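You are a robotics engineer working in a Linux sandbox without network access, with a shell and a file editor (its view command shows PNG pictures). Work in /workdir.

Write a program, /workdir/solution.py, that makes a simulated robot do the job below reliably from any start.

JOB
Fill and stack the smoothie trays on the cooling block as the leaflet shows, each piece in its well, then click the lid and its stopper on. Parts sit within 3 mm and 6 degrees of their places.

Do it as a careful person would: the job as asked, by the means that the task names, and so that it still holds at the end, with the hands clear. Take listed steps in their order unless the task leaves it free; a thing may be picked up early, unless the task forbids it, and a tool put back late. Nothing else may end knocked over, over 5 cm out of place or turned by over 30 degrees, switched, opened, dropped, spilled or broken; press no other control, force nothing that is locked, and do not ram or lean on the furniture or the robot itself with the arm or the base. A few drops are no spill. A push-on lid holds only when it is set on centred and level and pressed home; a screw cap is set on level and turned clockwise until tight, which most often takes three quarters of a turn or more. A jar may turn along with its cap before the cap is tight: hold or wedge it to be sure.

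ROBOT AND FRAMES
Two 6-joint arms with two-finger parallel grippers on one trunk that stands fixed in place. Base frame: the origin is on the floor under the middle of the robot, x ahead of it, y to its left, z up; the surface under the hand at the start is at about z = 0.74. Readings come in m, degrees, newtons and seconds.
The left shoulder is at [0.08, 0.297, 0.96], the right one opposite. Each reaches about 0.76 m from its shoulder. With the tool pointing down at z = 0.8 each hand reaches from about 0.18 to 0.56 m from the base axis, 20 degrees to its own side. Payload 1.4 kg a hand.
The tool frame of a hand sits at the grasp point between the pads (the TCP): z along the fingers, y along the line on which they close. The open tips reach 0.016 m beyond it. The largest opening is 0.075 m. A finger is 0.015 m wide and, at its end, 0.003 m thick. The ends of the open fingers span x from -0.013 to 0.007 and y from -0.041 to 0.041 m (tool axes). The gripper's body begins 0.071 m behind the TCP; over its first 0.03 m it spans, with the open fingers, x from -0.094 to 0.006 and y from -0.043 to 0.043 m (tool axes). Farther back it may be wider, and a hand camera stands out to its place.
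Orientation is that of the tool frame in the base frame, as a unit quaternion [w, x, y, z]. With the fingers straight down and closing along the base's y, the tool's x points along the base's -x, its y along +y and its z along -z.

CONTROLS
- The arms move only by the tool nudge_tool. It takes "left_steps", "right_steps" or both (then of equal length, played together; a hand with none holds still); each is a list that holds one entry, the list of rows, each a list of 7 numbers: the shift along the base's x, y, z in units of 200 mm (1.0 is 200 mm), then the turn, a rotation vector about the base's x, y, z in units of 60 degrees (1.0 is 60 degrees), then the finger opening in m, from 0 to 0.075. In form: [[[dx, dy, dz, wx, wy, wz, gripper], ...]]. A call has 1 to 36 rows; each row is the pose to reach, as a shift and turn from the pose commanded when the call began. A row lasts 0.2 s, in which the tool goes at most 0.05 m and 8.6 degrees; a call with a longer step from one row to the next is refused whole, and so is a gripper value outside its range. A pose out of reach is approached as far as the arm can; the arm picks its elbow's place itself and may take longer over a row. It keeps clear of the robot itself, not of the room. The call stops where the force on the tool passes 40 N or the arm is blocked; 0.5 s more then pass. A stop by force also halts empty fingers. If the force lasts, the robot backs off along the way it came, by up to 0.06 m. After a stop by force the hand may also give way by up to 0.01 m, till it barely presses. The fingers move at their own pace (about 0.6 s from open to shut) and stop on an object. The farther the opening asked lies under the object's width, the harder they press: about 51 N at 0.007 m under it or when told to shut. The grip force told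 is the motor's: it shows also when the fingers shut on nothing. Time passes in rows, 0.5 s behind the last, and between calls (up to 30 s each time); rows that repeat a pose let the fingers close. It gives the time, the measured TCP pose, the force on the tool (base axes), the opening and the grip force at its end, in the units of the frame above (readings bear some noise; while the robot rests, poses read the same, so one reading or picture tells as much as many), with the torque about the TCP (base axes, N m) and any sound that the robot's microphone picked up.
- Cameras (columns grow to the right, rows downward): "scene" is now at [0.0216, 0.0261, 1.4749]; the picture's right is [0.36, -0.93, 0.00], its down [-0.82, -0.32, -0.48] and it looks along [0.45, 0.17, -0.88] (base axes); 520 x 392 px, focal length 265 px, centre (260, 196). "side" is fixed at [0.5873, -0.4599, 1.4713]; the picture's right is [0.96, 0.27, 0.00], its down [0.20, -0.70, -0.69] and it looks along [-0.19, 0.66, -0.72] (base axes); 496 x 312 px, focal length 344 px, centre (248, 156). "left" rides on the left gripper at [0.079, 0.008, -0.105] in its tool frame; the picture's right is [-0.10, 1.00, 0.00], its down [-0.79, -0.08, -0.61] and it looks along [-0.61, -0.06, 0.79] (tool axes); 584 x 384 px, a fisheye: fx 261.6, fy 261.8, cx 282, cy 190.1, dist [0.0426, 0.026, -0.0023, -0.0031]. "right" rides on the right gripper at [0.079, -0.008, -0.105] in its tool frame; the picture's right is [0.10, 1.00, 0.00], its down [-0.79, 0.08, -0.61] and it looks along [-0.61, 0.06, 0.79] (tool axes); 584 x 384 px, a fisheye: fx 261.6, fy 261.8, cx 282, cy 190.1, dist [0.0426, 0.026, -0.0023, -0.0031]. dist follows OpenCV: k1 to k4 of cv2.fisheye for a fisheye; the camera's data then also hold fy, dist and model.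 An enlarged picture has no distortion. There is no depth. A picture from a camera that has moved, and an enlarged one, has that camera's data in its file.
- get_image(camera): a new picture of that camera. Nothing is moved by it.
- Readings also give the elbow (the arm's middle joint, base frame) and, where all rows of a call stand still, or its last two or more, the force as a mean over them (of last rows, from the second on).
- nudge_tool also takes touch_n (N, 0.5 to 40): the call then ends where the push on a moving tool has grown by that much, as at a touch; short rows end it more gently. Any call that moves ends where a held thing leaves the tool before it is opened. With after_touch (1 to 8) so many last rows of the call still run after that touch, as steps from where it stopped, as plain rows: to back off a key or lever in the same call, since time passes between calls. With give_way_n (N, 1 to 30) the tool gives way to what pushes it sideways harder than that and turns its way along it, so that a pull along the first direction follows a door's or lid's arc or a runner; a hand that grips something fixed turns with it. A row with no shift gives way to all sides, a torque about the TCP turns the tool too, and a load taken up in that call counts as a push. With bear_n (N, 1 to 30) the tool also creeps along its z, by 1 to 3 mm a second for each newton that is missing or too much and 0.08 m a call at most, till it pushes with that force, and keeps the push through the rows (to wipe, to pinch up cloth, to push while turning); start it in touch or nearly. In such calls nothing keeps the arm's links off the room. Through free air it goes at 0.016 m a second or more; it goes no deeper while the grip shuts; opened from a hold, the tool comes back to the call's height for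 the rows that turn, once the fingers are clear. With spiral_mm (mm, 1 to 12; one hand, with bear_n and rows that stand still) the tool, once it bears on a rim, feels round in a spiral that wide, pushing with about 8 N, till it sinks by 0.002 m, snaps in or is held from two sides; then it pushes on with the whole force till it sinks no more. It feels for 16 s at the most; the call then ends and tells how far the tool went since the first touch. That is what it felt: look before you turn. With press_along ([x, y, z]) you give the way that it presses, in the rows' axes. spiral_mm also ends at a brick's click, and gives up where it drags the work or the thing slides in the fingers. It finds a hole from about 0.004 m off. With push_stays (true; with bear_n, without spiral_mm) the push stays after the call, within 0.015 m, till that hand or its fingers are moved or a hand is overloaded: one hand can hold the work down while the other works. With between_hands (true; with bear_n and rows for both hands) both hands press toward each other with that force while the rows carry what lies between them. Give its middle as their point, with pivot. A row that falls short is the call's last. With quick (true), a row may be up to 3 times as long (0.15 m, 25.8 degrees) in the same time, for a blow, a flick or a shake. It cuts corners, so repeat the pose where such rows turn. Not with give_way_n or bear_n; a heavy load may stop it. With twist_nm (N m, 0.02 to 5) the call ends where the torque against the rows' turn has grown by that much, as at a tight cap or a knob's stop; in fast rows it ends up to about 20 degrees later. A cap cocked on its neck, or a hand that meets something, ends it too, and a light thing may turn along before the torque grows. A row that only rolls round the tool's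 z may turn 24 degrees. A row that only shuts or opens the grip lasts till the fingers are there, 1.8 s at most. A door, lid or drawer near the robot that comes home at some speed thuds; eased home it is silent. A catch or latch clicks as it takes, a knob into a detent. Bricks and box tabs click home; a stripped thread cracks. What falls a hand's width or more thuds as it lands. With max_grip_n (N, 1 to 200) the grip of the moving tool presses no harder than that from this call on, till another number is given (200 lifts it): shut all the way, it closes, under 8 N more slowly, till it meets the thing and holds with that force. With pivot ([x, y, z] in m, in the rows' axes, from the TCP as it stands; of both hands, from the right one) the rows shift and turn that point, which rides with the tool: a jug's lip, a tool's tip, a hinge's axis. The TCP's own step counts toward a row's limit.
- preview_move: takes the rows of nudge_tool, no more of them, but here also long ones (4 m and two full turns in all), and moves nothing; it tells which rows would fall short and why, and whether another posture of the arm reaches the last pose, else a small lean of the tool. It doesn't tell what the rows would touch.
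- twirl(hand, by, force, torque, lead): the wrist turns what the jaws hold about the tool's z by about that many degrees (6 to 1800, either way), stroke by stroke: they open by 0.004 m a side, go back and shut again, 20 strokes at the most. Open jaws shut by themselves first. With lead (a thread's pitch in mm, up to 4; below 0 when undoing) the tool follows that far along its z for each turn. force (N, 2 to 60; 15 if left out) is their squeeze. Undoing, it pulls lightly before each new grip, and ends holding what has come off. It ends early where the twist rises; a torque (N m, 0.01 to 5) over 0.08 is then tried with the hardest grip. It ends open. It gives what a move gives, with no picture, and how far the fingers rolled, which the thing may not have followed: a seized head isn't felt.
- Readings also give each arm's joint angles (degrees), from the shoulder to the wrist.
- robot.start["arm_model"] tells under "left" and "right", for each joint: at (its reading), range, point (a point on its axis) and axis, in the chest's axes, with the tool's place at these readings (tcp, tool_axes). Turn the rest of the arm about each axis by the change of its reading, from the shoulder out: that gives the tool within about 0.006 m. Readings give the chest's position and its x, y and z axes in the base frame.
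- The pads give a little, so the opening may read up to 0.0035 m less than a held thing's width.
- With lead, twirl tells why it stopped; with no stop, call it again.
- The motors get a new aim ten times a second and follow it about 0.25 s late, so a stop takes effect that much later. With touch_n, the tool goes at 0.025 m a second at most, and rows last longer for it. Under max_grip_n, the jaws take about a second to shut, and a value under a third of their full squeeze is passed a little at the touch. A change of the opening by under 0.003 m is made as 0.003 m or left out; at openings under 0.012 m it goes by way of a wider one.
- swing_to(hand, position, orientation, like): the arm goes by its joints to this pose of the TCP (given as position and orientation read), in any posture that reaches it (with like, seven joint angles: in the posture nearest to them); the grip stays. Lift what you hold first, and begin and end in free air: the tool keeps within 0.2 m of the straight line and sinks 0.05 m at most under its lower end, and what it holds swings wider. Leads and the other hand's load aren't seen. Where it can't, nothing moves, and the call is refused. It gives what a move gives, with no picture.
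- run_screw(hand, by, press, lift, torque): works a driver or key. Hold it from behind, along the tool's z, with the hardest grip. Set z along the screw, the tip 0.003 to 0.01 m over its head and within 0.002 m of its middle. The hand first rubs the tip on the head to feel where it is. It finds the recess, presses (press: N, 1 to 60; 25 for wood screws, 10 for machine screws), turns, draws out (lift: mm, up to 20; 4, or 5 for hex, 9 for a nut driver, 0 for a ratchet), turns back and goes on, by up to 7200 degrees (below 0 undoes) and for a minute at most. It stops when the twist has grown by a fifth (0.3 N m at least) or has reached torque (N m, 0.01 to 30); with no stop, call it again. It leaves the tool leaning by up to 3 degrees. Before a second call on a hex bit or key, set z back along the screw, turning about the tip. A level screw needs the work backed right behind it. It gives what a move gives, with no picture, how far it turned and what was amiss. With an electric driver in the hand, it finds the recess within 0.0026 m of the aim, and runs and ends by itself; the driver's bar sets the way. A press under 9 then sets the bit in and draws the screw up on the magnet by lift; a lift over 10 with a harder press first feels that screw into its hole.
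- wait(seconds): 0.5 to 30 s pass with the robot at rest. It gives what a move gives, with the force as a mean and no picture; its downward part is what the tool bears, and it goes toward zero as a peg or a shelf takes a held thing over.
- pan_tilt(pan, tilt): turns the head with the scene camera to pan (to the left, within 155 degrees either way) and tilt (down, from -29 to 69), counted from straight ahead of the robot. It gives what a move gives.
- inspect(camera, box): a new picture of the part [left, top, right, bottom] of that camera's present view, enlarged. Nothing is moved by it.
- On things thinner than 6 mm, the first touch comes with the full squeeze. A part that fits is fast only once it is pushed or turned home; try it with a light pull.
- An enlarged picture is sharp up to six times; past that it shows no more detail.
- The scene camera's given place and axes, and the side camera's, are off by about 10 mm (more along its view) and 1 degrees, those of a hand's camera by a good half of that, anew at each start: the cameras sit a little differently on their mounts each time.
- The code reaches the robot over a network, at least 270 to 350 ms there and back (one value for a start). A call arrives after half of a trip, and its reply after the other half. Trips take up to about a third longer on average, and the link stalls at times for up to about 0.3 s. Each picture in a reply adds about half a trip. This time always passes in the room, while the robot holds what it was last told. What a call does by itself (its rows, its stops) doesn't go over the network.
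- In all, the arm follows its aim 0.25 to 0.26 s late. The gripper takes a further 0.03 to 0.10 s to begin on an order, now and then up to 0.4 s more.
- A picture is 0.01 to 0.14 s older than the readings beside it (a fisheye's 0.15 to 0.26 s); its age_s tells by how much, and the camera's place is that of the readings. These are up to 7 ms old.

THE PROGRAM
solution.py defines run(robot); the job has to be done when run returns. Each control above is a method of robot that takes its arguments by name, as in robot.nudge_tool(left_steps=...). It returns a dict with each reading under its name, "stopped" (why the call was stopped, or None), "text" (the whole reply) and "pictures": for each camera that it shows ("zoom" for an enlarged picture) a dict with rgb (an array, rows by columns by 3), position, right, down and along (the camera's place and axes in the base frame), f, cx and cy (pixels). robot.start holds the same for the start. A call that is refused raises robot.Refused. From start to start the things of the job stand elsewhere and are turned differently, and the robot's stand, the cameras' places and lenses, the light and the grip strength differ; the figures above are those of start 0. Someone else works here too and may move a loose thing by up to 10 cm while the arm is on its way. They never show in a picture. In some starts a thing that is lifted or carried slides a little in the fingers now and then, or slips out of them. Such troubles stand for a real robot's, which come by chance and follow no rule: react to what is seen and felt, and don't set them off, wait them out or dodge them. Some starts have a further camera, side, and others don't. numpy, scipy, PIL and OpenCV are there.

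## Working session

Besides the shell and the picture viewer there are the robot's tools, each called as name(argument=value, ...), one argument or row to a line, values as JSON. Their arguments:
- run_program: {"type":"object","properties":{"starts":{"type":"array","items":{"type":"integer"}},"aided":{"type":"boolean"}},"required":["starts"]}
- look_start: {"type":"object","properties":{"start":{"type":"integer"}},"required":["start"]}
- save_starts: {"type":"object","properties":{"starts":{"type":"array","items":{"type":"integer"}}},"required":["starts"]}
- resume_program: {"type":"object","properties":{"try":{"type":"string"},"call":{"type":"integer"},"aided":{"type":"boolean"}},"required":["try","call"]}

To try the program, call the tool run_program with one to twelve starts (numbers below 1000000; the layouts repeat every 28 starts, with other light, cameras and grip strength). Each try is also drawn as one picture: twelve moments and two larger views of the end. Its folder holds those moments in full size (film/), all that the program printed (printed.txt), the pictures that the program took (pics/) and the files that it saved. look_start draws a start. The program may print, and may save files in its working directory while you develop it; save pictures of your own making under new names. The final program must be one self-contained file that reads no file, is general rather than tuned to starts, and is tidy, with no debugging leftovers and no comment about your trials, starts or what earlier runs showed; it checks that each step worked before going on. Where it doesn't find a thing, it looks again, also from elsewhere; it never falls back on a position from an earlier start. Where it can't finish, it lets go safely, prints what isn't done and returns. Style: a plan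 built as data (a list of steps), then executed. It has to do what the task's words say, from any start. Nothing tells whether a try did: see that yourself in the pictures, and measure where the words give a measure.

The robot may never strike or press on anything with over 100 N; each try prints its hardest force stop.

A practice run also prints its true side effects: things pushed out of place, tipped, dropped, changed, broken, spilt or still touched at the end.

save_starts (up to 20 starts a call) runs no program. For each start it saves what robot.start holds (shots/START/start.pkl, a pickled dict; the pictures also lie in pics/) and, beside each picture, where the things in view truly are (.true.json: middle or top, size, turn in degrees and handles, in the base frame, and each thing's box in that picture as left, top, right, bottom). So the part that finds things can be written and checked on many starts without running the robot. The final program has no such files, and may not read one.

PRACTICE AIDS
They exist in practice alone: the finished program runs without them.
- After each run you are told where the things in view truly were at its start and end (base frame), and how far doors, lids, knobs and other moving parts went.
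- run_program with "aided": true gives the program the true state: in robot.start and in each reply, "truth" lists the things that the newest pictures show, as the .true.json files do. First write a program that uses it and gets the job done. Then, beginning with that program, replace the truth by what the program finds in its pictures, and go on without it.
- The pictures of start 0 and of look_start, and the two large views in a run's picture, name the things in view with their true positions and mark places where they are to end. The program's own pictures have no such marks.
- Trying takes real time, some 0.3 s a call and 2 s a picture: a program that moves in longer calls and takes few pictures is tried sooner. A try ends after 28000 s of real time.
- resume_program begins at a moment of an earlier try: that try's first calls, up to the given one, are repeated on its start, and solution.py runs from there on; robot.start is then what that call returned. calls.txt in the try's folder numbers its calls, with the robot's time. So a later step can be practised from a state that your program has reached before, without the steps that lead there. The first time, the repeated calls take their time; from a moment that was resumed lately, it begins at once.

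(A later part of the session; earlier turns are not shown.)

```bash
cd /workdir; cat src/e_arm.py src/d_chain.py
```

```text
# ---------------------------------------------------------------- cameras and arms

NO_GRIP, LIGHT_GRIP, UNLIMITED = 0.35, 1.4, 200
LEAST_STROKE = 0.003


class Camera:
    """Takes enlarged pictures of given places."""

    def __init__(self, robot, name):
        self.robot, self.name, self.lens = robot, name, robot.start["pictures"][name]
        self.fisheye, self.cast = self.lens.get("model") == "fisheye", np.array([-0.055, 0.04])

    def pixels(self, local):
        lens, off_axis = self.lens, norm(local[:, :2], axis=1, keepdims=True) + 1e-9
        angle = np.arctan2(off_axis, local[:, 2:]).clip(0, 1.4)
        if self.fisheye:
            radius = angle * (1 + sum(k * angle ** (2 * n + 2) for n, k in enumerate(lens["dist"])))
        else:
            radius = np.tan(angle)
        return local[:, :2] / off_axis * radius * lens["f"] + [lens["cx"], lens["cy"]]

    def enlarge(self, pose, window):
        return View(self.robot.inspect(camera=self.name, box=[int(v) for v in window])["pictures"]["zoom"], pose, self.cast)

    def look(self, pose, points):
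        """A picture that shows some points; of a fisheye's field only the middle enlarges well."""
        size = np.array(self.lens["rgb"].shape[1::-1])
        span = np.minimum(size, size.min() - 8) if self.fisheye else size
        low, high = (size - span) / 2, (size + span) / 2
        pixels = self.pixels(transform(inv(pose), points)).clip(low, high)
        half = np.clip((np.ptp(pixels, axis=0) / span).max(), size[0] / span[0] / 6, 1) * span / 2
        middle = np.clip((pixels.min(0) + pixels.max(0)) / 2, low + half, high - half)
        return self.enlarge(pose, [*(middle - half), *(middle + half)])


class Arm:
    """One arm: moves in joint space against the joints' friction, and knows where its hand and camera are."""

    DROOP = np.array([0, -0.18, -0.12, 0, 0, 0]) * DEG
    BACKLASH = np.array([0.18, 0.09, 0, 0, 0.08, 0.05]) * DEG
    STIFFNESS = np.array([80, 80, 80, 10, 10, 10])
    PARKED = {"left": np.array([110, 5, 100, 75, 0, 0]) * DEG, "right": np.array([-100, 5, 100, 75, 0, 0]) * DEG}

    def __init__(self, robot, side):
        self.robot, self.side, self.camera = robot, side, Camera(robot, side)
        self.links, self.clicked = np.zeros(6), False
        self.read(robot.start)
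        self.aim, self.anchored, self.opening, self.shut_from = self.motors, False, WIDEST, None
        self.calibration = Calibration(ARM_BASES[side], inv(self.reading) @ camera_pose(self.camera.lens))

    def read(self, reply):
        w, *xyz = reply[f"{self.side}_orientation"]
        self.reading = frame(reply[f"{self.side}_position"], Rotation.from_quat([*xyz, w]).as_matrix())
        angles = self.angles = list(reply[f"{self.side}_joint angles"])
        mirror = 1 if self.side == "left" else -1
        self.motors = np.array([-mirror * angles[0], angles[1], angles[3], angles[4],
                                mirror * (angles[5] - 90), -mirror * angles[6]]) * DEG
        self.links = np.clip(self.links, self.motors - self.BACKLASH, self.motors + self.BACKLASH)
        self.gap, self.grip_force = reply[f"{self.side}_finger_gap"], reply[f"{self.side}_finger_force"]
        self.clicked |= any(sound in str(reply.get("heard")) for sound in ("snap", "click"))
        return reply

    @staticmethod
    def friction(joints):
        """How far each joint's aim has to lead it; the shoulder's share grows with its load."""
        load = np.sin(joints[..., SHOULDER, None]).clip(0) * (np.arange(6) == SHOULDER)
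        return (np.array([0.34, 0.75, 0.80, 0.73, 0.72, 0.69]) + 1.0 * load) * DEG

    @property
    def tool(self):
        return self.calibration.tool(self.links)

    def look(self, points):
        view = self.camera.look(self.calibration.camera(self.links), points)
        fingers = view.cover(finger_solids(self.gap) + [PALM], self.tool)
        view.hidden = ndimage.binary_dilation(fingers, iterations=int(0.0008 * view.scale(self.tool[:3, 3])) + 2)
        return view

    def find_mount(self):
        """Find where the camera sits on the hand from the outline of the fingers."""
        view = self.camera.enlarge(self.calibration.mount, (182, 90, 382, 290))
        fingers = Shape("dark", 0.05, finger_solids(self.gap, FINGER[:3]), roughness=0.00025)
        starts = frame(np.vstack([0 * X, 0.008 * np.eye(3), -0.008 * np.eye(3)]))
        found = max((fit([view], fingers, start, freedom(0.008, 0.6, 0.6), 0.016) for start in starts), key=support_of)
        self.calibration.mount = inv(found.pose) @ self.calibration.mount

    def anchor(self):
        """Command the present pose outright, so that the commanded pose is known again."""
        pose = frame(ARM_BASES[self.side]) @ forward(self.motors)
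        x, y, z, w = Rotation.from_matrix(pose[:3, :3]).as_quat().tolist()
        reply = self.robot.swing_to(hand=self.side, position=pose[:3, 3].tolist(), orientation=[w, x, y, z], like=self.angles)
        self.aim, self.anchored = self.motors, not reply["stopped"]
        self.read(reply)

    def back_off(self):
        """After a stop, lift the hand off whatever it met and anchor it anew."""
        homeward = unit((ARM_BASES[self.side] - self.reading[:3, 3]) * [1, 1, 0])
        for shift in (0.025 * Z, 0.025 * (Z + homeward), 0.025 * (Z - homeward)):
            if not self.anchored:
                self.nudge(np.outer([0.3, 0.7, 1, 1], shift), np.zeros((4, 3)))
                with suppress(self.robot.Refused):
                    self.anchor()

    def nudge(self, shifts, spins, **options):
        rows = np.c_[np.divide(shifts, 0.2), np.divide(spins, 60 * DEG), [self.opening] * len(shifts)]
        return self.read(self.robot.nudge_tool(**{f"{self.side}_steps": [rows.tolist()]}, **options))

    def send(self, aims, hold=4, **options):
        """Command a run of joint aims, split into rows of allowed length, and let the arm come to rest."""
        rows = [self.aim]
        for aim in np.clip(aims, LOWEST - SPARE, HIGHEST + SPARE):
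            shift, spin = difference(forward(aim), forward(rows[-1]))
            rows += list(np.linspace(rows[-1], aim, int(max(norm(shift) / 0.048, norm(spin) / (8.3 * DEG))) + 2)[1:])
        rows = np.array(rows[1:] + rows[-1:] * hold)
        for first in range(0, len(rows), 36):
            batch = rows[first:first + 36]
            reply = self.nudge(*difference(forward(batch), forward(self.aim)), **options)
            self.aim = batch[-1]
            if reply["stopped"] or "out of reach" in reply["text"]:
                self.anchored = False
                raise Setback(f"the {self.side} arm did not get there: {reply['stopped'] or 'out of reach'}")
        return reply

    def rest(self, hold=1, **options):
        """Aim every joint at where it stands, so that it neither pushes nor creeps."""
        return self.send([self.motors + self.DROOP if self.anchored else self.aim], hold, **options)

    def follow(self, path, **options):
        """Run through joint waypoints, each joint led by its friction and the slower wrist joints a row ahead."""
        path = np.vstack([self.motors, path])
        ahead = np.vstack([path[1:], path[-1]])
        heading = ahead - np.vstack([path[0], path[:-1]])
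        aims = np.hstack([path[:, :WRIST], ahead[:, WRIST:]])
        lead = self.friction(path) * np.tanh(heading / (0.03 * DEG))
        lead[:2, SHOULDER] *= 1.3
        return self.send(aims + self.DROOP + lead, **options)

    def without_shoulder(self, joints, target, point, radius=0.02):
        """Joint angles that bring a point of the tool to its target while the jerky shoulder stays, if it can."""
        joints, free = joints.copy(), np.arange(6) != SHOULDER
        for _ in range(3):
            poses = self.calibration.tool(joints + 1e-5 * np.eye(7, 6, -1))
            errors = np.hstack(difference(poses @ frame(point), target @ frame(point))) * [1, 1, 1, 0.025, 0.025, radius]
            joints[free] -= np.linalg.lstsq((errors[1:] - errors[0])[free].T / 1e-5, errors[0], rcond=None)[0]
        if (joints != joints.clip(LOWEST - SPARE, HIGHEST + SPARE))[[ELBOW, WRIST]].any():
            joints = self.calibration.joints(target)
        return joints.clip(LOWEST - SPARE + DEG, HIGHEST + SPARE - DEG)

    def settle(self, target, point, tolerance, rounds, radius=0.02):
        """Creep, joint by joint, until a point of the tool is within tolerance of its target. Returns the miss."""
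        lead = self.friction(self.motors)
        for attempt in range(rounds + 1):
            wanted = self.without_shoulder(self.links, target, point, radius)
            poses = self.calibration.tool(np.vstack([self.links + np.diag(wanted - self.links), wanted]))
            errors = np.hstack(difference(poses @ frame(point), self.tool @ frame(point)))
            *misses, miss = norm(errors * [1, 1, 0.6, 0.02, 0.02, radius], axis=1)
            if miss < tolerance or attempt == rounds:
                return miss
            way = np.sign(wanted - self.links) * (np.array(misses) >= min(0.55 * tolerance, max(misses)))
            goal = np.where(way, wanted + way * self.BACKLASH, self.motors)
            shares = np.linspace(0, 1, int(miss / 0.0015) + 2)[1:, None]
            shares = np.where(np.arange(6) < WRIST, shares, np.minimum(shares + shares[0], 1))
            self.send(self.motors + shares * (goal - self.motors) + way * lead + self.DROOP)
            lead = np.clip(lead + 0.35 * way * (goal - self.motors), 0, 3 * self.friction(goal))

    def glide(self, path, pace, **options):
        """Follow a fine path at the given metres per row, starting and ending gently."""
        path = np.vstack([self.motors, path])
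        shifts, spins = difference(forward(path[1:]), forward(path[:-1]))
        rows = np.r_[0, np.cumsum(np.maximum(norm(shifts, axis=1) / pace, norm(spins, axis=1) / (7 * DEG)) + 1e-9)]
        count = int(rows[-1] + 2.5)
        speeds = np.minimum(np.minimum(np.arange(count), np.arange(count)[::-1]) * 0.4 + 0.3, 1)
        marks = np.cumsum(speeds) / speeds.sum() * rows[-1]
        return self.follow(np.transpose([np.interp(marks, rows, angles) for angles in path.T]), **options)

    def rise(self, height):
        """Lift the fingertips straight up by a little."""
        self.glide([self.without_shoulder(self.motors, moved(self.tool, height * Z), TIPS)], 0.004, hold=1)

    def poise(self, target, point, height):
        """Go to a height over the target, with the shoulder already where the target needs it."""
        joints = self.without_shoulder(self.calibration.joints(target), moved(target, height * Z), point)
        self.glide([joints], 0.007)

    def drift(self, point, depth):
        """How far a point of the tool goes sideways as the shoulder alone lets it down by some depth."""
        way = transform(forward(self.motors + 1e-5 * np.eye(6)[SHOULDER]), point) - transform(forward(self.motors), point)
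        return way * [1, 1, 0] * depth / -way[2]

    def dip(self):
        """Sink by about a centimetre on the shoulder's arc, which keeps the hand's aim better than a straight path."""
        start = self.motors + self.DROOP + self.friction(self.motors) * np.eye(6)[SHOULDER]
        self.send(np.linspace(start, start + 2 * DEG * np.eye(6)[SHOULDER], 7), hold=2)

    def push(self, joints, point, force):
        """Aim past some joint angles by as much as the soft joints yield to a force through a point of the tool."""
        places = (forward(joints + 1e-5 * np.eye(7, 6, -1)) @ frame(point))[:, :3, 3]
        torques = (places[1:] - places[0]) / 1e-5 @ force
        self.send(np.linspace(self.aim, joints + self.DROOP + torques / self.STIFFNESS, 6)[1:], hold=3)

    def press(self, target, point):
        """Push straight down at the target, harder and harder, till something clicks; then ease off."""
        joints = self.calibration.joints(target)
        for force in (8, 14, 20, 26, 32, 37):
            if not self.clicked:
                self.push(joints, point, -force * Z)
        self.push(joints, point, 0 * Z)

    def set_fingers(self, opening, force=UNLIMITED):
        self.opening = opening
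        self.send([self.aim], hold=2 if opening else 9, max_grip_n=force)

    def open(self, opening):
        self.opening, self.shut_from = opening, None
        self.rest(hold=3, max_grip_n=UNLIMITED)

    def shut(self, force, width):
        """Shut the fingers with some force or, without one, as gently as soft food of that width needs."""
        self.shut_from = self.opening
        self.rest()
        if force:
            self.set_fingers(0.0, force)
        else:
            self.pinch(width - 0.001)

    def pinch(self, gap):
        """Close to a gap by the fingers' least stroke, and to ever smaller ones till they press.

        Less than that stroke is asked for, so that no way is left over which would set off another, crushing one.
        """
        for attempt in range(8):
            if attempt:
                self.set_fingers(gap + LEAST_STROKE + 0.005)
            self.set_fingers(gap + LEAST_STROKE)
            start = self.gap
            for share in (0.67, 0.8, 0.93):
                if start - self.gap < 0.001:
                    self.set_fingers(start - share * LEAST_STROKE)
            if self.grip_force > LIGHT_GRIP:
                break
            gap -= 0.0006 if self.grip_force > NO_GRIP else 0.001
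# ---------------------------------------------------------------- an arm's links

# Joints: azimuth, shoulder, elbow, wrist, side, roll.
AZIMUTH, SHOULDER, ELBOW, WRIST, SIDE, ROLL = range(6)
LOWEST = np.array([-115, -25, 35, -85, -60, -114]) * DEG
HIGHEST = np.array([115, 85, 165, 85, 60, 114]) * DEG
SPARE = np.array([5, 5, 9, 2.3, 5, 3]) * DEG
ARM_BASES = {"left": (0.06, 0.3, 0.96), "right": (0.06, -0.3, 0.96)}
SHOULDER_OUT, UPPER_ARM, FOREARM, WRIST_LINK, HAND_LINK, TCP_ASIDE = 0.02, 0.264, 0.25224, 0.074, 0.1663, 0.044
FOREARM_BEND = 13.76 * DEG


def forward(joints):
    """Tool poses, from the arm's base, for joint angles."""
    azimuth, shoulder, elbow, wrist, side, roll = np.moveaxis(np.asarray(joints)[..., None], -2, 0)
    pitch = shoulder + elbow + wrist
    links = ((UPPER_ARM, shoulder), (FOREARM, shoulder + elbow - FOREARM_BEND), (WRIST_LINK, pitch))
    reach = SHOULDER_OUT * X + sum(length * (np.sin(angle) * X + np.cos(angle) * Z) for length, angle in links)
    swing = rotation(azimuth * Z)
    axes = swing @ rotation(pitch * Y) @ rotation(-side * X) @ rotation(roll * Z)
    return frame((swing @ reach[..., None])[..., 0] + axes @ [TCP_ASIDE, 0, HAND_LINK], axes)


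def inverse(poses):
    """Joint angles for tool poses; for a pose that is too far, the elbow ends just beyond its limit."""
    axes = poses[..., :3, :3]
    x, y, z = np.moveaxis(poses[..., :3, 3] - axes @ [TCP_ASIDE, 0, HAND_LINK], -1, 0)
    azimuth = np.arctan2(y, x)
    local = rotation(-azimuth[..., None] * Z) @ axes
    pitch = np.arctan2(local[..., 0, 2], local[..., 2, 2]) % (2 * np.pi)
    out, up = np.hypot(x, y) - SHOULDER_OUT - WRIST_LINK * np.sin(pitch), z - WRIST_LINK * np.cos(pitch)
    cosine = (out ** 2 + up ** 2 - UPPER_ARM ** 2 - FOREARM ** 2) / (2 * UPPER_ARM * FOREARM)
    cosine = cosine.clip(-1, np.cos(LOWEST[ELBOW] - FOREARM_BEND - DEG))
    bend = np.arccos(cosine)
    shoulder = np.arctan2(out, up) - np.arctan2(FOREARM * np.sin(bend), UPPER_ARM + FOREARM * cosine)
    elbow = bend + FOREARM_BEND
    return np.stack([azimuth, shoulder, elbow, pitch - shoulder - elbow, np.arcsin(local[..., 1, 2].clip(-1, 1)),
                     np.arctan2(local[..., 1, 0], local[..., 1, 1])], -1)


def joint_margin(joints):
    return np.minimum(joints - LOWEST, HIGHEST - joints).min(-1)


def shifted(joints, shifts):
    """Joint angles that shift the fingertips so; where the elbow or the wrist is at its end, the tool leans outward for it."""
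    tips, outward = moved(forward(joints) @ frame(TIPS), shifts), -rotation(joints[..., AZIMUTH, None] * Z) @ Y

    def leaning(angles):
        return inverse(moved(tips, spin=angles[..., None] * outward) @ frame(-TIPS))

    lean = np.zeros(tips.shape[:-2])
    for step in 20 * DEG / 2 ** np.arange(10):
        found = leaning(lean + step)
        lean += step * (np.maximum(LOWEST[ELBOW] - found[..., ELBOW], found[..., WRIST] - HIGHEST[WRIST]) > 0.5 * DEG)
    return leaning(lean).clip(LOWEST - DEG, HIGHEST + DEG)


def raised(joints, heights):
    return shifted(joints, np.multiply.outer(heights, Z))


def derivative(function, at, step=1e-5):
    here = function(at)
    return here, np.array([function(at + step * axis) - here for axis in np.eye(len(at))]).T / step


class Calibration:
    """Where the tool and its camera truly are for given motor readings, refined by every sighting."""

    # Joint zeros, base shift, base tilt, camera turn about the fingertips, sag of five links.
    TYPICAL = np.r_[[0] * 9, np.array([0, -0.95, 0, 0, 0, 0.45, 0.2, 0.4, 0.73, 0.93]) * DEG]
    SPREAD = np.r_[np.array([1.3, 0.25, 0.25, 2.6, 1.6, 2.6]) * DEG, 0.010, 0.010, 0.002,
                   np.array([0.25, 0.3, 0.25, 0.6, 0.15, 0.15, 0.15, 0.2, 0.2, 0.2]) * DEG]
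    SHIFT_PER_WRIST_ZERO = 0.26

    def __init__(self, base, mount):
        self.base, self.mount = frame(base), mount
        self.values, self.covariance = self.TYPICAL.copy(), np.diag(self.SPREAD ** 2)

    def stand(self, values):
        return moved(self.base, values[6:9] + self.SHIFT_PER_WRIST_ZERO * values[WRIST] * X, (*values[9:11], 0))

    @staticmethod
    def deviation(joints, values):
        _, shoulder, elbow, wrist, side, _ = np.moveaxis(joints, -1, 0)
        forearm, pitch, sag = np.sin(shoulder + elbow - FOREARM_BEND), shoulder + elbow + wrist, values[14:]
        return values[:6] + np.stack([0 * side, sag[0] * np.sin(shoulder) + sag[1] * forearm, sag[2] * forearm,
                                      sag[3] * np.sin(pitch), sag[4] * np.sin(side) * np.cos(pitch), 0 * side], -1)

    def tool(self, joints, values=None):
        values = self.values if values is None else values
        return self.stand(values) @ forward(joints + self.deviation(joints, values))

    def camera(self, joints, values=None):
        values = self.values if values is None else values
        return self.tool(joints, values) @ frame(TIPS, rotation(values[11:14])) @ frame(-TIPS) @ self.mount

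    def joints(self, poses):
        true = inverse(inv(self.stand(self.values)) @ poses)
        return true - self.deviation(true - self.values[:6], self.values)

    def learn(self, joints, seen, known, covariance):
        """Take in that a thing whose pose is known was seen so from the camera. False if that can't be."""
        def mismatch(values):
            return np.concatenate(difference(self.camera(joints, values) @ seen, known))

        values = self.values
        for _ in range(3):
            residual, jacobian = derivative(mismatch, values)
            residual = residual + jacobian @ (self.values - values)
            weight = inv(jacobian @ self.covariance @ jacobian.T + covariance)
            gain = self.covariance @ jacobian.T @ weight
            values = self.values - gain @ residual
        if residual @ weight @ residual > 30:
            return False
        self.values, self.covariance = values, self.covariance - gain @ jacobian @ self.covariance
        return True
```

```bash
cd /workdir; cat src/f_room.py
```

```text
# ---------------------------------------------------------------- finding things

SURE, LIKELY = 0.42, 0.35
IN_A_WELL = freedom(0.004, 0.3, 10, 0.0003)

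# The lid's single outline tells its distance poorly, so its height is taken from what it lies on or is held by.
LID_TOPS = (TABLE_Z + LID_HEIGHT, USUAL_TOP["lid"], USUAL_TOP["block"] + sum(RISE.values()))
KNOWN_HEIGHT = 0.00005


@dataclass(eq=False)
class Thing:
    """support: how well the pictures bear its pose out; 0 where the pose is only reckoned."""
    kind: str
    pose: np.ndarray
    support: float = 0.0

    @property
    def place(self):
        return self.pose[:3, 3]

    @property
    def middle(self):
        return transform(self.pose, SHAPES[self.kind].middle)


def small_things(view, kinds, z, table_edge, expected=False):
    """The patches in a view that have the colour and about the outline of a small part with its middle at height z.

    A part that is expected there may be half hidden. Else the stopper has to stand alone, unlike a patch in a cloth's pattern.
    A patch counts for less if its outline is soft, as that of a shadow or of reflected light is.
    """
    height, width = view.hidden.shape
    pixels = np.stack(np.meshgrid(np.arange(width), np.arange(height)), -1)
    points, usable = view.on_plane(pixels, z), ~view.hidden & (view.on_plane(pixels, TABLE_Z)[..., 0] > table_edge)
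    scale = view.scale(points[height // 2, width // 2])
    rgb = cv2.GaussianBlur(view.rgb, (0, 0), min(0.0013 * scale, 2.5))
    tone, window = chroma(rgb) - view.cast, np.ones((max(int(0.005 * scale) | 1, 3),) * 2, np.uint8)
    contrast = cv2.morphologyEx(np.log(rgb + 8), cv2.MORPH_GRADIENT, window).max(-1)
    rival = np.min([colour_distance(tone, colour) for colour in ("grey", "wood")], 0).clip(0, 1.7)
    found = []
    for kind in kinds:
        shape, clearing = SHAPES[kind], 0.022 if kind == "stopper" and not expected else 0.008
        like = (colour_distance(tone, shape.colour) < rival) & usable
        density = cv2.GaussianBlur(like.astype(np.float32), (0, 0), 0.007 * scale)
        peaks = (density == ndimage.maximum_filter(density, int(0.025 * scale) | 1)) & (density > 0.4) & (density < 0.99)
        patch, outline = points[like], like & ~ndimage.binary_erosion(like)
        for centre in points[peaks]:
            for _ in range(3):
                near = patch[norm(patch - centre, axis=1) < 1.2 * shape.radius + 0.003]
                centre = near.mean(0) if len(near) else centre
            if len(near) < 10 or view.shows(view.project(around(centre, 0.012))).mean() < (0.55 if expected else 1):
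                continue
            along = np.linalg.eigh(np.cov(near[:, :2].T))[1][:, 1]
            pose = level(centre - shape.middle, np.arctan2(along[1], along[0]))
            covered = view.cover(shape.solids, pose)
            nearby = (norm(patch - centre, axis=1) < shape.radius + clearing).sum()
            overlap = (covered & like).sum() / (nearby + (covered & ~like).sum() - 0.5 * expected * (covered & view.hidden).sum())
            steps = contrast[outline][norm(points[outline] - centre, axis=1) < 1.2 * shape.radius + 0.003]
            if overlap > 0.25 and len(steps):
                found.append(Thing(kind, pose, overlap * min(np.percentile(steps, 15) / 0.13, 1)))
    return found


def distinct(things):
    kept = []
    for thing in sorted(things, key=support_of, reverse=True):
        if all(norm(thing.place - other.place) > 0.019 for other in kept):
            kept.append(thing)
    return kept


def drop_of(kind, poses):
    """How far a part's lowest point lies under its origin."""
    return -(poses[..., 2, :3] @ np.vstack(BODIES[kind]).T).min(-1)


def well_seat(tray_pose, well, kind):
    return tray_pose @ frame((*WELLS[well], WELL_FLOOR_Z + drop_of(kind, np.eye(4))))


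def around(place, radius):
    return circle(radius, 0, count=12)[0] + place


def apart(kind, pose, other):
    """How far a part's outskirts move between two poses."""
    shift, spin = difference(pose, other)
    return norm(shift) + SHAPES[kind].radius * norm(spin)


def resting_pose(views, thing, floors, may_lie_flat):
    """Fit a small part, lying flat on one of the floors if the pictures allow that, else toppled or leaning."""
    kind, shape = thing.kind, SHAPES[thing.kind]

    def best(places, turns, floors, loose, reach):
        starts = [frame(views[0].on_plane(views[0].project(place), floor + drop_of(kind, axes) + axes[2, :3] @ shape.middle), axes[:3, :3])
                  @ frame(-shape.middle) for place, axes, floor in product(places, turns, floors)]
        return max((fit(views, shape, start, loose, reach, slack=0.003) for start in starts), key=support_of)

    upright = turn(Z, yaw_of(thing.pose))
    flat = best([thing.middle], [upright], floors, freedom(0.01, 0.3, 20, 0.002 if kind == "stopper" else 0.0007), 0.008)
    if may_lie_flat and flat.support > (0.66 if len(floors) == 1 else 0.72):
        return flat
    places = [thing.middle, transform(flat.pose, shape.middle)]
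    sides = [upright @ turn(Z, yaw * DEG) @ turn(X, tilt * DEG)
             for yaw, tilt in product(range(0, 360, 24 if kind in ROUND else 180), TOPPLED_REST[kind])]
    toppled = best(places, sides, [np.mean(floors)], freedom(0.005, 3, 15, 0.001 + np.std(floors)), 0.006)
    if not may_lie_flat:
        return toppled
    slopes = upright @ frame(axes=rotation([0 * X, *around(0, 25 * DEG)[::3]]))
    leaning = best(places[1:], [*slopes, thing.pose, toppled.pose], [min(floors) + 0.002], freedom(0.005, 12, 20, 0.003), 0.005)
    doubts = [(flat, 0), (toppled, 0.045), (leaning, 0.16 if len(floors) == 1 else 0.07)]
    return max(doubts, key=lambda entry: entry[0].support - entry[1])[0]


def flat_pose(view, kind, guesses):
    """Fit the block, a tray or the lid from some rough poses that lie near each other, leaning if need be."""
    shape, near = SHAPES[kind], freedom(0.01, 3, 3, 0.015)
    found = max((fit([view], shape, guess, near, 0.008) for guess in guesses), key=support_of)
    for spin in around(0, 14 * DEG)[::3] @ guesses[0][:3, :3].T:
        if found.support < 0.55:
            leaning = fit([view], shape, moved(guesses[0], spin=spin), freedom(0.02, 10, 8), 0.02)
            found = max(found, leaning, key=support_of)
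    for _ in range(2):
        found = max(found, fit([view], shape, found.pose, near, 0.008), key=support_of)
    for z in LID_TOPS if kind == "lid" else ():
        if np.abs(corner_heights(found.pose) - z).max() < 0.004:
            lying = level(view.on_plane(view.project(found.pose[:3, 3]), z), yaw_of(found.pose))
            return found._replace(pose=fit([view], shape, lying, freedom(0.002, 0.1, 1, KNOWN_HEIGHT), 0.003).pose)
    return found


def holder_in(view, board):
    """The stopper's wooden ring, told from the wooden board by its dark hole."""
    cell = 0.001
    rgb, points = from_above(view, board[:3, 3], 0.17, BOARD_Z + 0.008, cell)
    radii = norm(np.mgrid[-13:14, -13:14], axis=0)
    ring = ((radii > 6.5) & (radii < 10.8)).astype(np.float32)
    match = np.pad(cv2.matchTemplate(rgb.mean(-1), ring, cv2.TM_CCOEFF_NORMED), 13)
    match *= cv2.blur(view.likeness(rgb, "wood"), (15, 15)) > 0.5
    best = np.unravel_index(match.argmax(), match.shape)
    return [Thing("holder", level(points[best] - 0.004 * Z), match[best])] if match[best] > 0.45 else []


def corner_heights(pose):
    return transform(pose, box((*-RIM_HALF, 0), (*RIM_HALF, 0)))[..., 2]


def nested(thing, base):
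    """Whether a tray lies level in the rim of the part below it."""
    offset = inv(base.pose @ frame(RISE[thing.kind] * Z)) @ thing.pose
    return np.abs(corner_heights(offset)).max() < 0.0025 and norm(offset[:2, 3]) < 0.12


class Room:
    """What stands where on the table, as the head camera sees it."""

    def __init__(self, robot):
        self.robot, self.camera = robot, Camera(robot, "scene")
        self.things, self.stacked, self.block_top = [], ["block"], USUAL_TOP["block"]
        self.board, self.overview, self.stack_view = None, None, None
        self.misalignment, self.relays, self.phantoms = np.eye(4), [], []
        self.turn_head(*HEAD_POSES[0])

    def turn_head(self, pan, tilt):
        self.robot.pan_tilt(pan=pan, tilt=tilt)
        self.head = camera_pose(self.robot.get_image(camera="scene")["pictures"]["scene"])

    @property
    def eye(self):
        return self.head @ self.misalignment

    def look(self, points):
        return self.camera.look(self.eye, points)

    def without_leaflet(self, view):
        """Blank out the leaflet in a view, since its pictures look like the parts."""
        view.hidden = view.cover(LEAFLET[3:], frame(self.board[:3, 3]))
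        return view

    def without_walls(self, view, place):
        """Blank out those walls of the stack that stand between a view's camera and a place."""
        pose = self.top.pose
        eye, spot = transform(inv(pose), [view.pose[:3, 3], place])
        for axis, side in product((0, 1), (1, -1)):
            if (side * eye[axis] > RIM_HALF[axis]) != (side * spot[axis] > RIM_HALF[axis]):
                low = np.r_[-RIM_HALF, TABLE_Z - pose[2, 3]]
                low[axis] = RIM_HALF[axis] - WALL
                view.hidden |= view.cover([tile * [side, side, 1] for tile in tiles(low, (*RIM_HALF, 0.0015))], pose)
        return view

    def all(self, *kinds):
        return [thing for thing in self.things if thing.kind in kinds]

    def the(self, kind):
        if not self.all(kind):
            raise Setback(f"the {kind} is not in sight")
        return self.all(kind)[0]

    @property
    def top(self):
        return self.the(self.stacked[-1])

    @property
    def stack_height(self):
        return self.block_top + sum(RISE[kind] for kind in self.stacked)

    @property
    def askew(self):
        """Whether the stack stands too high, as it does when one of its trays has been knocked out of the rim below."""
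        return any(corner_heights(top.pose).max() > self.stack_height + 0.003 for top in self.all(self.stacked[-1]))

    @property
    def covered(self):
        """Whether a tray or the lid lies on the stack without being part of it."""
        return any(self.on_stack(flat) for flat in self.all(*RISE) if flat is not self.top)

    def level_camera(self):
        """Correct the camera's height and tilt so that the rims lie level at their known heights."""
        rims = self.all("block", *TRAYS)
        corners = transform(np.array([rim.pose for rim in rims]), box((*-RIM_HALF, 0), (*RIM_HALF, 0)))
        heights = np.array([[USUAL_TOP[rim.kind]] for rim in rims])

        def correction(values):
            return moved(self.eye, values[0] * Z, (*values[1:], 0)) @ inv(self.eye)

        def errors(values):
            return (transform(correction(values), corners)[..., 2] - heights).ravel() / 0.0005

        values = np.zeros(3)
        for loss in ("soft_l1", "cauchy"):
            values = least_squares(errors, values, loss=loss, x_scale=0.01).x
        self.misalignment = inv(self.head) @ correction(values) @ self.eye
        self.things = []

    def flat_guesses(self, kind, view):
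        """Rough poses for the block, a tray or the lid, the likeliest first."""
        shape, stack_z = SHAPES[kind], USUAL_TOP["block"] + sum(RISE[part] for part in {kind, *self.stacked})
        guesses = [thing.pose for thing in self.all(kind)]
        if kind == "lid":
            guesses += [pose for top in self.all(self.stacked[-1]) for pose in lid_guesses(view, top.place, 0.22, stack_z)]
            guesses += [] if kind in self.stacked else lid_guesses(view, (0.45, 0.1), 0.5, USUAL_TOP[kind])
        else:
            depth = BLOCK_HEIGHT if kind == "block" else TRAY_HEIGHT
            for z in {stack_z} if kind in self.stacked else {stack_z, USUAL_TOP[kind]}:
                guesses += [match_box(view, pixels, z, depth)[0] for pixels in blobs(view.mask(shape.colour))[:2]]

        def merit(found):
            return found.support * view.shows(view.project(samples(view, shape, found.pose)[0])).mean()

        rough = [fit([view], shape, guess, freedom(0.01, 1.5, 5, 0.006), 0.012) for guess in guesses]
        return [found.pose for found in sorted(rough, key=merit, reverse=True) if merit(found) > 0.1]

    def find_flat(self, kind, view):
        """Find the block, a tray or the lid in a view, and refine it in a closer one unless it stands as before."""
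        known = self.all(kind)
        if known and known[0].support:
            again = fit([view], SHAPES[kind], known[0].pose, freedom(0.003, 0.1, 2, 0.0003), 0.004)
            if again.support > 0.3 and apart(kind, again.pose, known[0].pose) < 0.0015:
                return known
        guesses = self.flat_guesses(kind, view)
        for guess in guesses[:2]:
            close = self.without_leaflet(self.look(around(guess[:3, 3], 0.125)))
            found = flat_pose(close, kind, [guess] + [other for other in guesses if 0 < norm((other - guess)[:3, 3]) < 0.02])
            if found.support > 0.4:
                half_turn = any(found.pose[:3, 0] @ thing.pose[:3, 0] < 0 for thing in known)
                return [Thing(kind, found.pose @ turn(Z, np.pi * half_turn), found.support)]
        return []

    def find_board(self):
        """Find the board that holds the pieces."""
        rgb, points = from_above(self.overview, (0.5, 0.0), 0.45, BOARD_Z, 0.003)
        wood = ndimage.binary_closing(self.overview.likeness(rgb, "wood") > 0.5)
        patches = [patch for patch in blobs(wood) if len(patch) > 2000]
        if patches:
            patch = min(patches, key=lambda patch: patch[:, 1].mean())
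            centre, sides, degrees = cv2.minAreaRect(points[patch[:, 1], patch[:, 0], :2].astype(np.float32))
            if self.board is None or norm(np.sort(sides)[::-1] - 2 * BOARD_HALF) < 0.012:
                self.board = level((*centre, BOARD_Z), (degrees + 90 * (sides[0] < sides[1])) * DEG)
        if self.board is None:
            raise Setback("the board with the pieces is not in sight")

    @property
    def boards(self):
        """The poses and half sizes of the pieces' board and of the trays' board beside it."""
        return [(self.board, BOARD_HALF), (moved(self.board, TRAY_BOARD_OFFSET), TRAY_BOARD_HALF)]

    @property
    def table_edge(self):
        return self.board[0, 3] - BOARD_HALF[0] - BOARD_TO_TABLE_EDGE

    def floors(self, place):
        """The heights of the surfaces that a small part at this place may rest on."""
        heights = [TABLE_Z]
        slabs = [(pose, half, 0) for pose, half in self.boards]
        slabs += [(thing.pose, RIM_HALF, FLOOR_Z[thing.kind]) for thing in self.all(*FLOOR_Z)]
        slabs += [(lid.pose, -0.015, KNOB_HEIGHT - 0.003) for lid in self.all("lid")]
        for pose, half, floor in slabs:
            local = transform(inv(pose), place)[:2]
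            inside = (half - np.abs(local)).min()
            if inside > -0.035:
                heights = heights * int(inside < 0.015) + [transform(pose, (*local, floor))[2]]
        return [height for height in heights if abs(height + 0.01 - place[2]) < 0.035] or heights

    def top_up(self, pose):
        """Of a piece's two look-alike poses the one whose top faces up or, if it is toppled, the way that it fell."""
        fall = self.board[:3, :2] @ (transform(inv(self.board), pose[:3, 3])[:2] / BOARD_HALF) ** 5
        for place, way in self.relays:
            fall = way if norm(place - pose[:3, 3]) < 0.03 else fall
        return pose @ turn(X, np.pi * (pose[:3, 2] @ (fall if tilt_of(pose) > TOPPLED else Z) < 0))

    def find_small(self, view, expected=False):
        """The small parts in a view, other than those on the stack; less is made of one that a hand looked for in vain."""
        top, hidden = self.top, view.hidden
        view.hidden = (hidden | view.cover(LEAFLET[int(expected):], frame(self.board[:3, 3]))
                       | view.cover([box((*-RIM_HALF - 0.002, TABLE_Z - top.place[2]), (*RIM_HALF + 0.002, 0))], top.pose))
        found, view.hidden = small_things(view, SMALL, BOARD_Z + 0.008, self.table_edge, expected), hidden
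        for thing in found:
            height = np.mean(self.floors(thing.place)).clip(0, BOARD_Z + LID_HEIGHT) + drop_of(thing.kind, thing.pose)
            thing.pose[:3, 3] = view.on_plane(view.project(thing.place), height)
            in_vain = sum(kind == thing.kind and norm(place - thing.place) < 0.025 for kind, place in self.phantoms)
            thing.support -= max(thing.support - LIKELY, 0) * (1 - 0.35 ** in_vain)
        return found

    def spotted(self, view, thing):
        """How far from its supposed place a view shows a small part, if it shows it near there."""
        found = small_things(view, [thing.kind], thing.middle[2], self.table_edge, expected=True)
        near = [other for other in found if norm(other.middle - thing.middle) < 0.021]
        return distinct(near)[0].middle - thing.middle if near else None

    def find_on_stack(self, view):
        """The pose of the stack's top in a view, and the small parts on it: those in a well, and any that show beside them."""
        top, found = self.top, []
        again = fit([view], SHAPES[top.kind], top.pose, freedom(0.003, 1, 2, KNOWN_HEIGHT if top.kind == "lid" else None), 0.004)
        pose = again.pose if again.support > 0.25 else top.pose
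        view.hidden = hidden = view.hidden | ~view.cover([box((*-RIM_HALF + WALL, 0), (*RIM_HALF - WALL, 0))], pose)
        for well in WELLS if top.kind in TRAYS else ():
            middle = transform(pose, around((*WELLS[well], WELL_FLOOR_Z + 0.012), 0.005))
            kind = min(PIECES, key=lambda kind: np.median(view.unlikeness(view.sample(view.project(middle)[None]), kind)))
            piece = fit([view], SHAPES[kind], well_seat(pose, well, kind), IN_A_WELL, 0.005)
            if piece.support > LIKELY and well.startswith("long") == (kind in LONG):
                found.append(Thing(kind, piece.pose, 1 + piece.support))
        seated = view.cover([transform(thing.pose, 1.12 * BODIES[thing.kind][0]) for thing in found])
        view.hidden, kinds = hidden | seated, {"block": (), "lid": ("stopper",)}.get(top.kind, PIECES)
        found += small_things(view, kinds, pose[2, 3] + FLOOR_Z[top.kind] + 0.009, self.table_edge, expected=True)
        view.hidden = hidden
        return pose, found

    def on_stack(self, thing):
        local = transform(inv(self.top.pose), thing.place)
        return (np.abs(local[:2]) < RIM_HALF).all() and local[2] > WELL_FLOOR_Z

    def sits(self, kind, seat, leeway=1.0):
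        """Whether a piece of this kind lies flat in its seat on top of the stack; in doubt a closer look decides."""
        def fits(view):
            found = fit([view], SHAPES[kind], seat, IN_A_WELL, 0.005)
            shift, spin = np.divide(difference(found.pose, seat), leeway)
            return found.support > 0.38 / leeway and norm(shift) < 0.0021 and (kind in ROUND or abs(spin[2]) < 8 * DEG)

        there = any(norm(thing.place - seat[:3, 3]) < 0.012 for thing in self.all(kind))
        return there and (fits(self.stack_view) or fits(self.look(around(seat[:3, 3], 0.03))))

    def follow_stack(self):
        """Find the top of the stack again, and move along with it what is known to lie on it."""
        top = self.top
        for found in self.find_flat(top.kind, self.look(around(top.place, 0.25))):
            motion, top.support = found.pose @ inv(top.pose), found.support
            for thing in list(filter(self.on_stack, self.things)):
                thing.pose = motion @ thing.pose

    def survey_flats(self, clicked=()):
        """With the arms out of the way, find the trays, the lid and the stack's top. A tray that stands askew has to come off again."""
        view = self.overview = self.look(box((0.24, -0.4, TABLE_Z), (0.75, 0.84, BOARD_Z + TRAY_HEIGHT)))
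        if self.board is None:
            pixels = view.project(TABLE_FRONT)
            view.cast = self.camera.cast = commonest_tone(chroma(view.sample(pixels[None])[0][view.shows(pixels)]), view.cast)
        self.find_board()
        self.without_leaflet(view)
        flats = [thing for kind in RISE if kind not in self.stacked for thing in self.find_flat(kind, view)]
        top = [Thing(thing.kind, thing.pose) for thing in self.all(self.stacked[-1])]
        over = [thing for thing, base in product(flats, top) if norm(thing.place - base.place) < 0.1]
        if over and (nested(over[0], top[0]) if over[0].kind in TRAYS else over[0].kind in clicked):
            self.stacked.append(over[0].kind)
            self.things = flats
        else:
            self.things = flats + (top if over else self.find_flat(self.stacked[-1], view) or top)
        for block in self.all("block"):
            self.block_top = corner_heights(block.pose).max()
        if self.stacked[-1] in TRAYS and self.askew and not self.covered:
            upper = self.the(self.stacked.pop())
            self.things.append(Thing(self.stacked[-1], level((*upper.place[:2], self.stack_height), yaw_of(upper.pose))))

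    def survey_small(self):
        """Find the pieces, the stopper and its holder: on the board, and wherever else one seems to lie."""
        found = [thing for thing in distinct(self.find_small(self.overview)) if thing.support > LIKELY]
        views = [self.look(box((-0.13, -0.2, 0), (0.13, 0.2, 0)) + self.board[:3, 3] + ahead * X) for ahead in (-0.09, 0.11)]
        holders = [holder for view in views for holder in holder_in(view, self.board)]
        for place in [thing.place for thing in found] + [place for place, _ in self.relays[-1:]]:
            if not any(view.shows(view.project(around(place, 0.02))).all() for view in views):
                views.append(self.look(around(place, 0.13)))
        for thing in found:
            thing.support *= 0.6
        self.stack_view = self.look(around(self.top.place - 0.01 * Z, 0.115))
        self.top.pose, on_stack = self.find_on_stack(self.stack_view)
        found += holders + [thing for view in views for thing in self.find_small(view)] + on_stack
        self.things += distinct([thing for thing in found if thing.support > LIKELY])

    def search(self, kind):
        """Look for a part all over the table, patch by patch and with the head turned other ways."""
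        best = []
        for pan, tilt in HEAD_POSES[::-1]:
            self.turn_head(pan, tilt)
            found = []
            for left, top in product((0, 150, 300), (30, 180)) if kind in SMALL else ():
                found += self.find_small(self.camera.enlarge(self.eye, (left, top, left + 220, top + 166)))
            if kind not in SMALL:
                found += self.find_flat(kind, self.without_leaflet(self.camera.enlarge(self.eye, (0, 0, 520, 392))))
            best = distinct([thing for thing in found if thing.kind == kind and thing.support > SURE])[:1] or best
        return best
```

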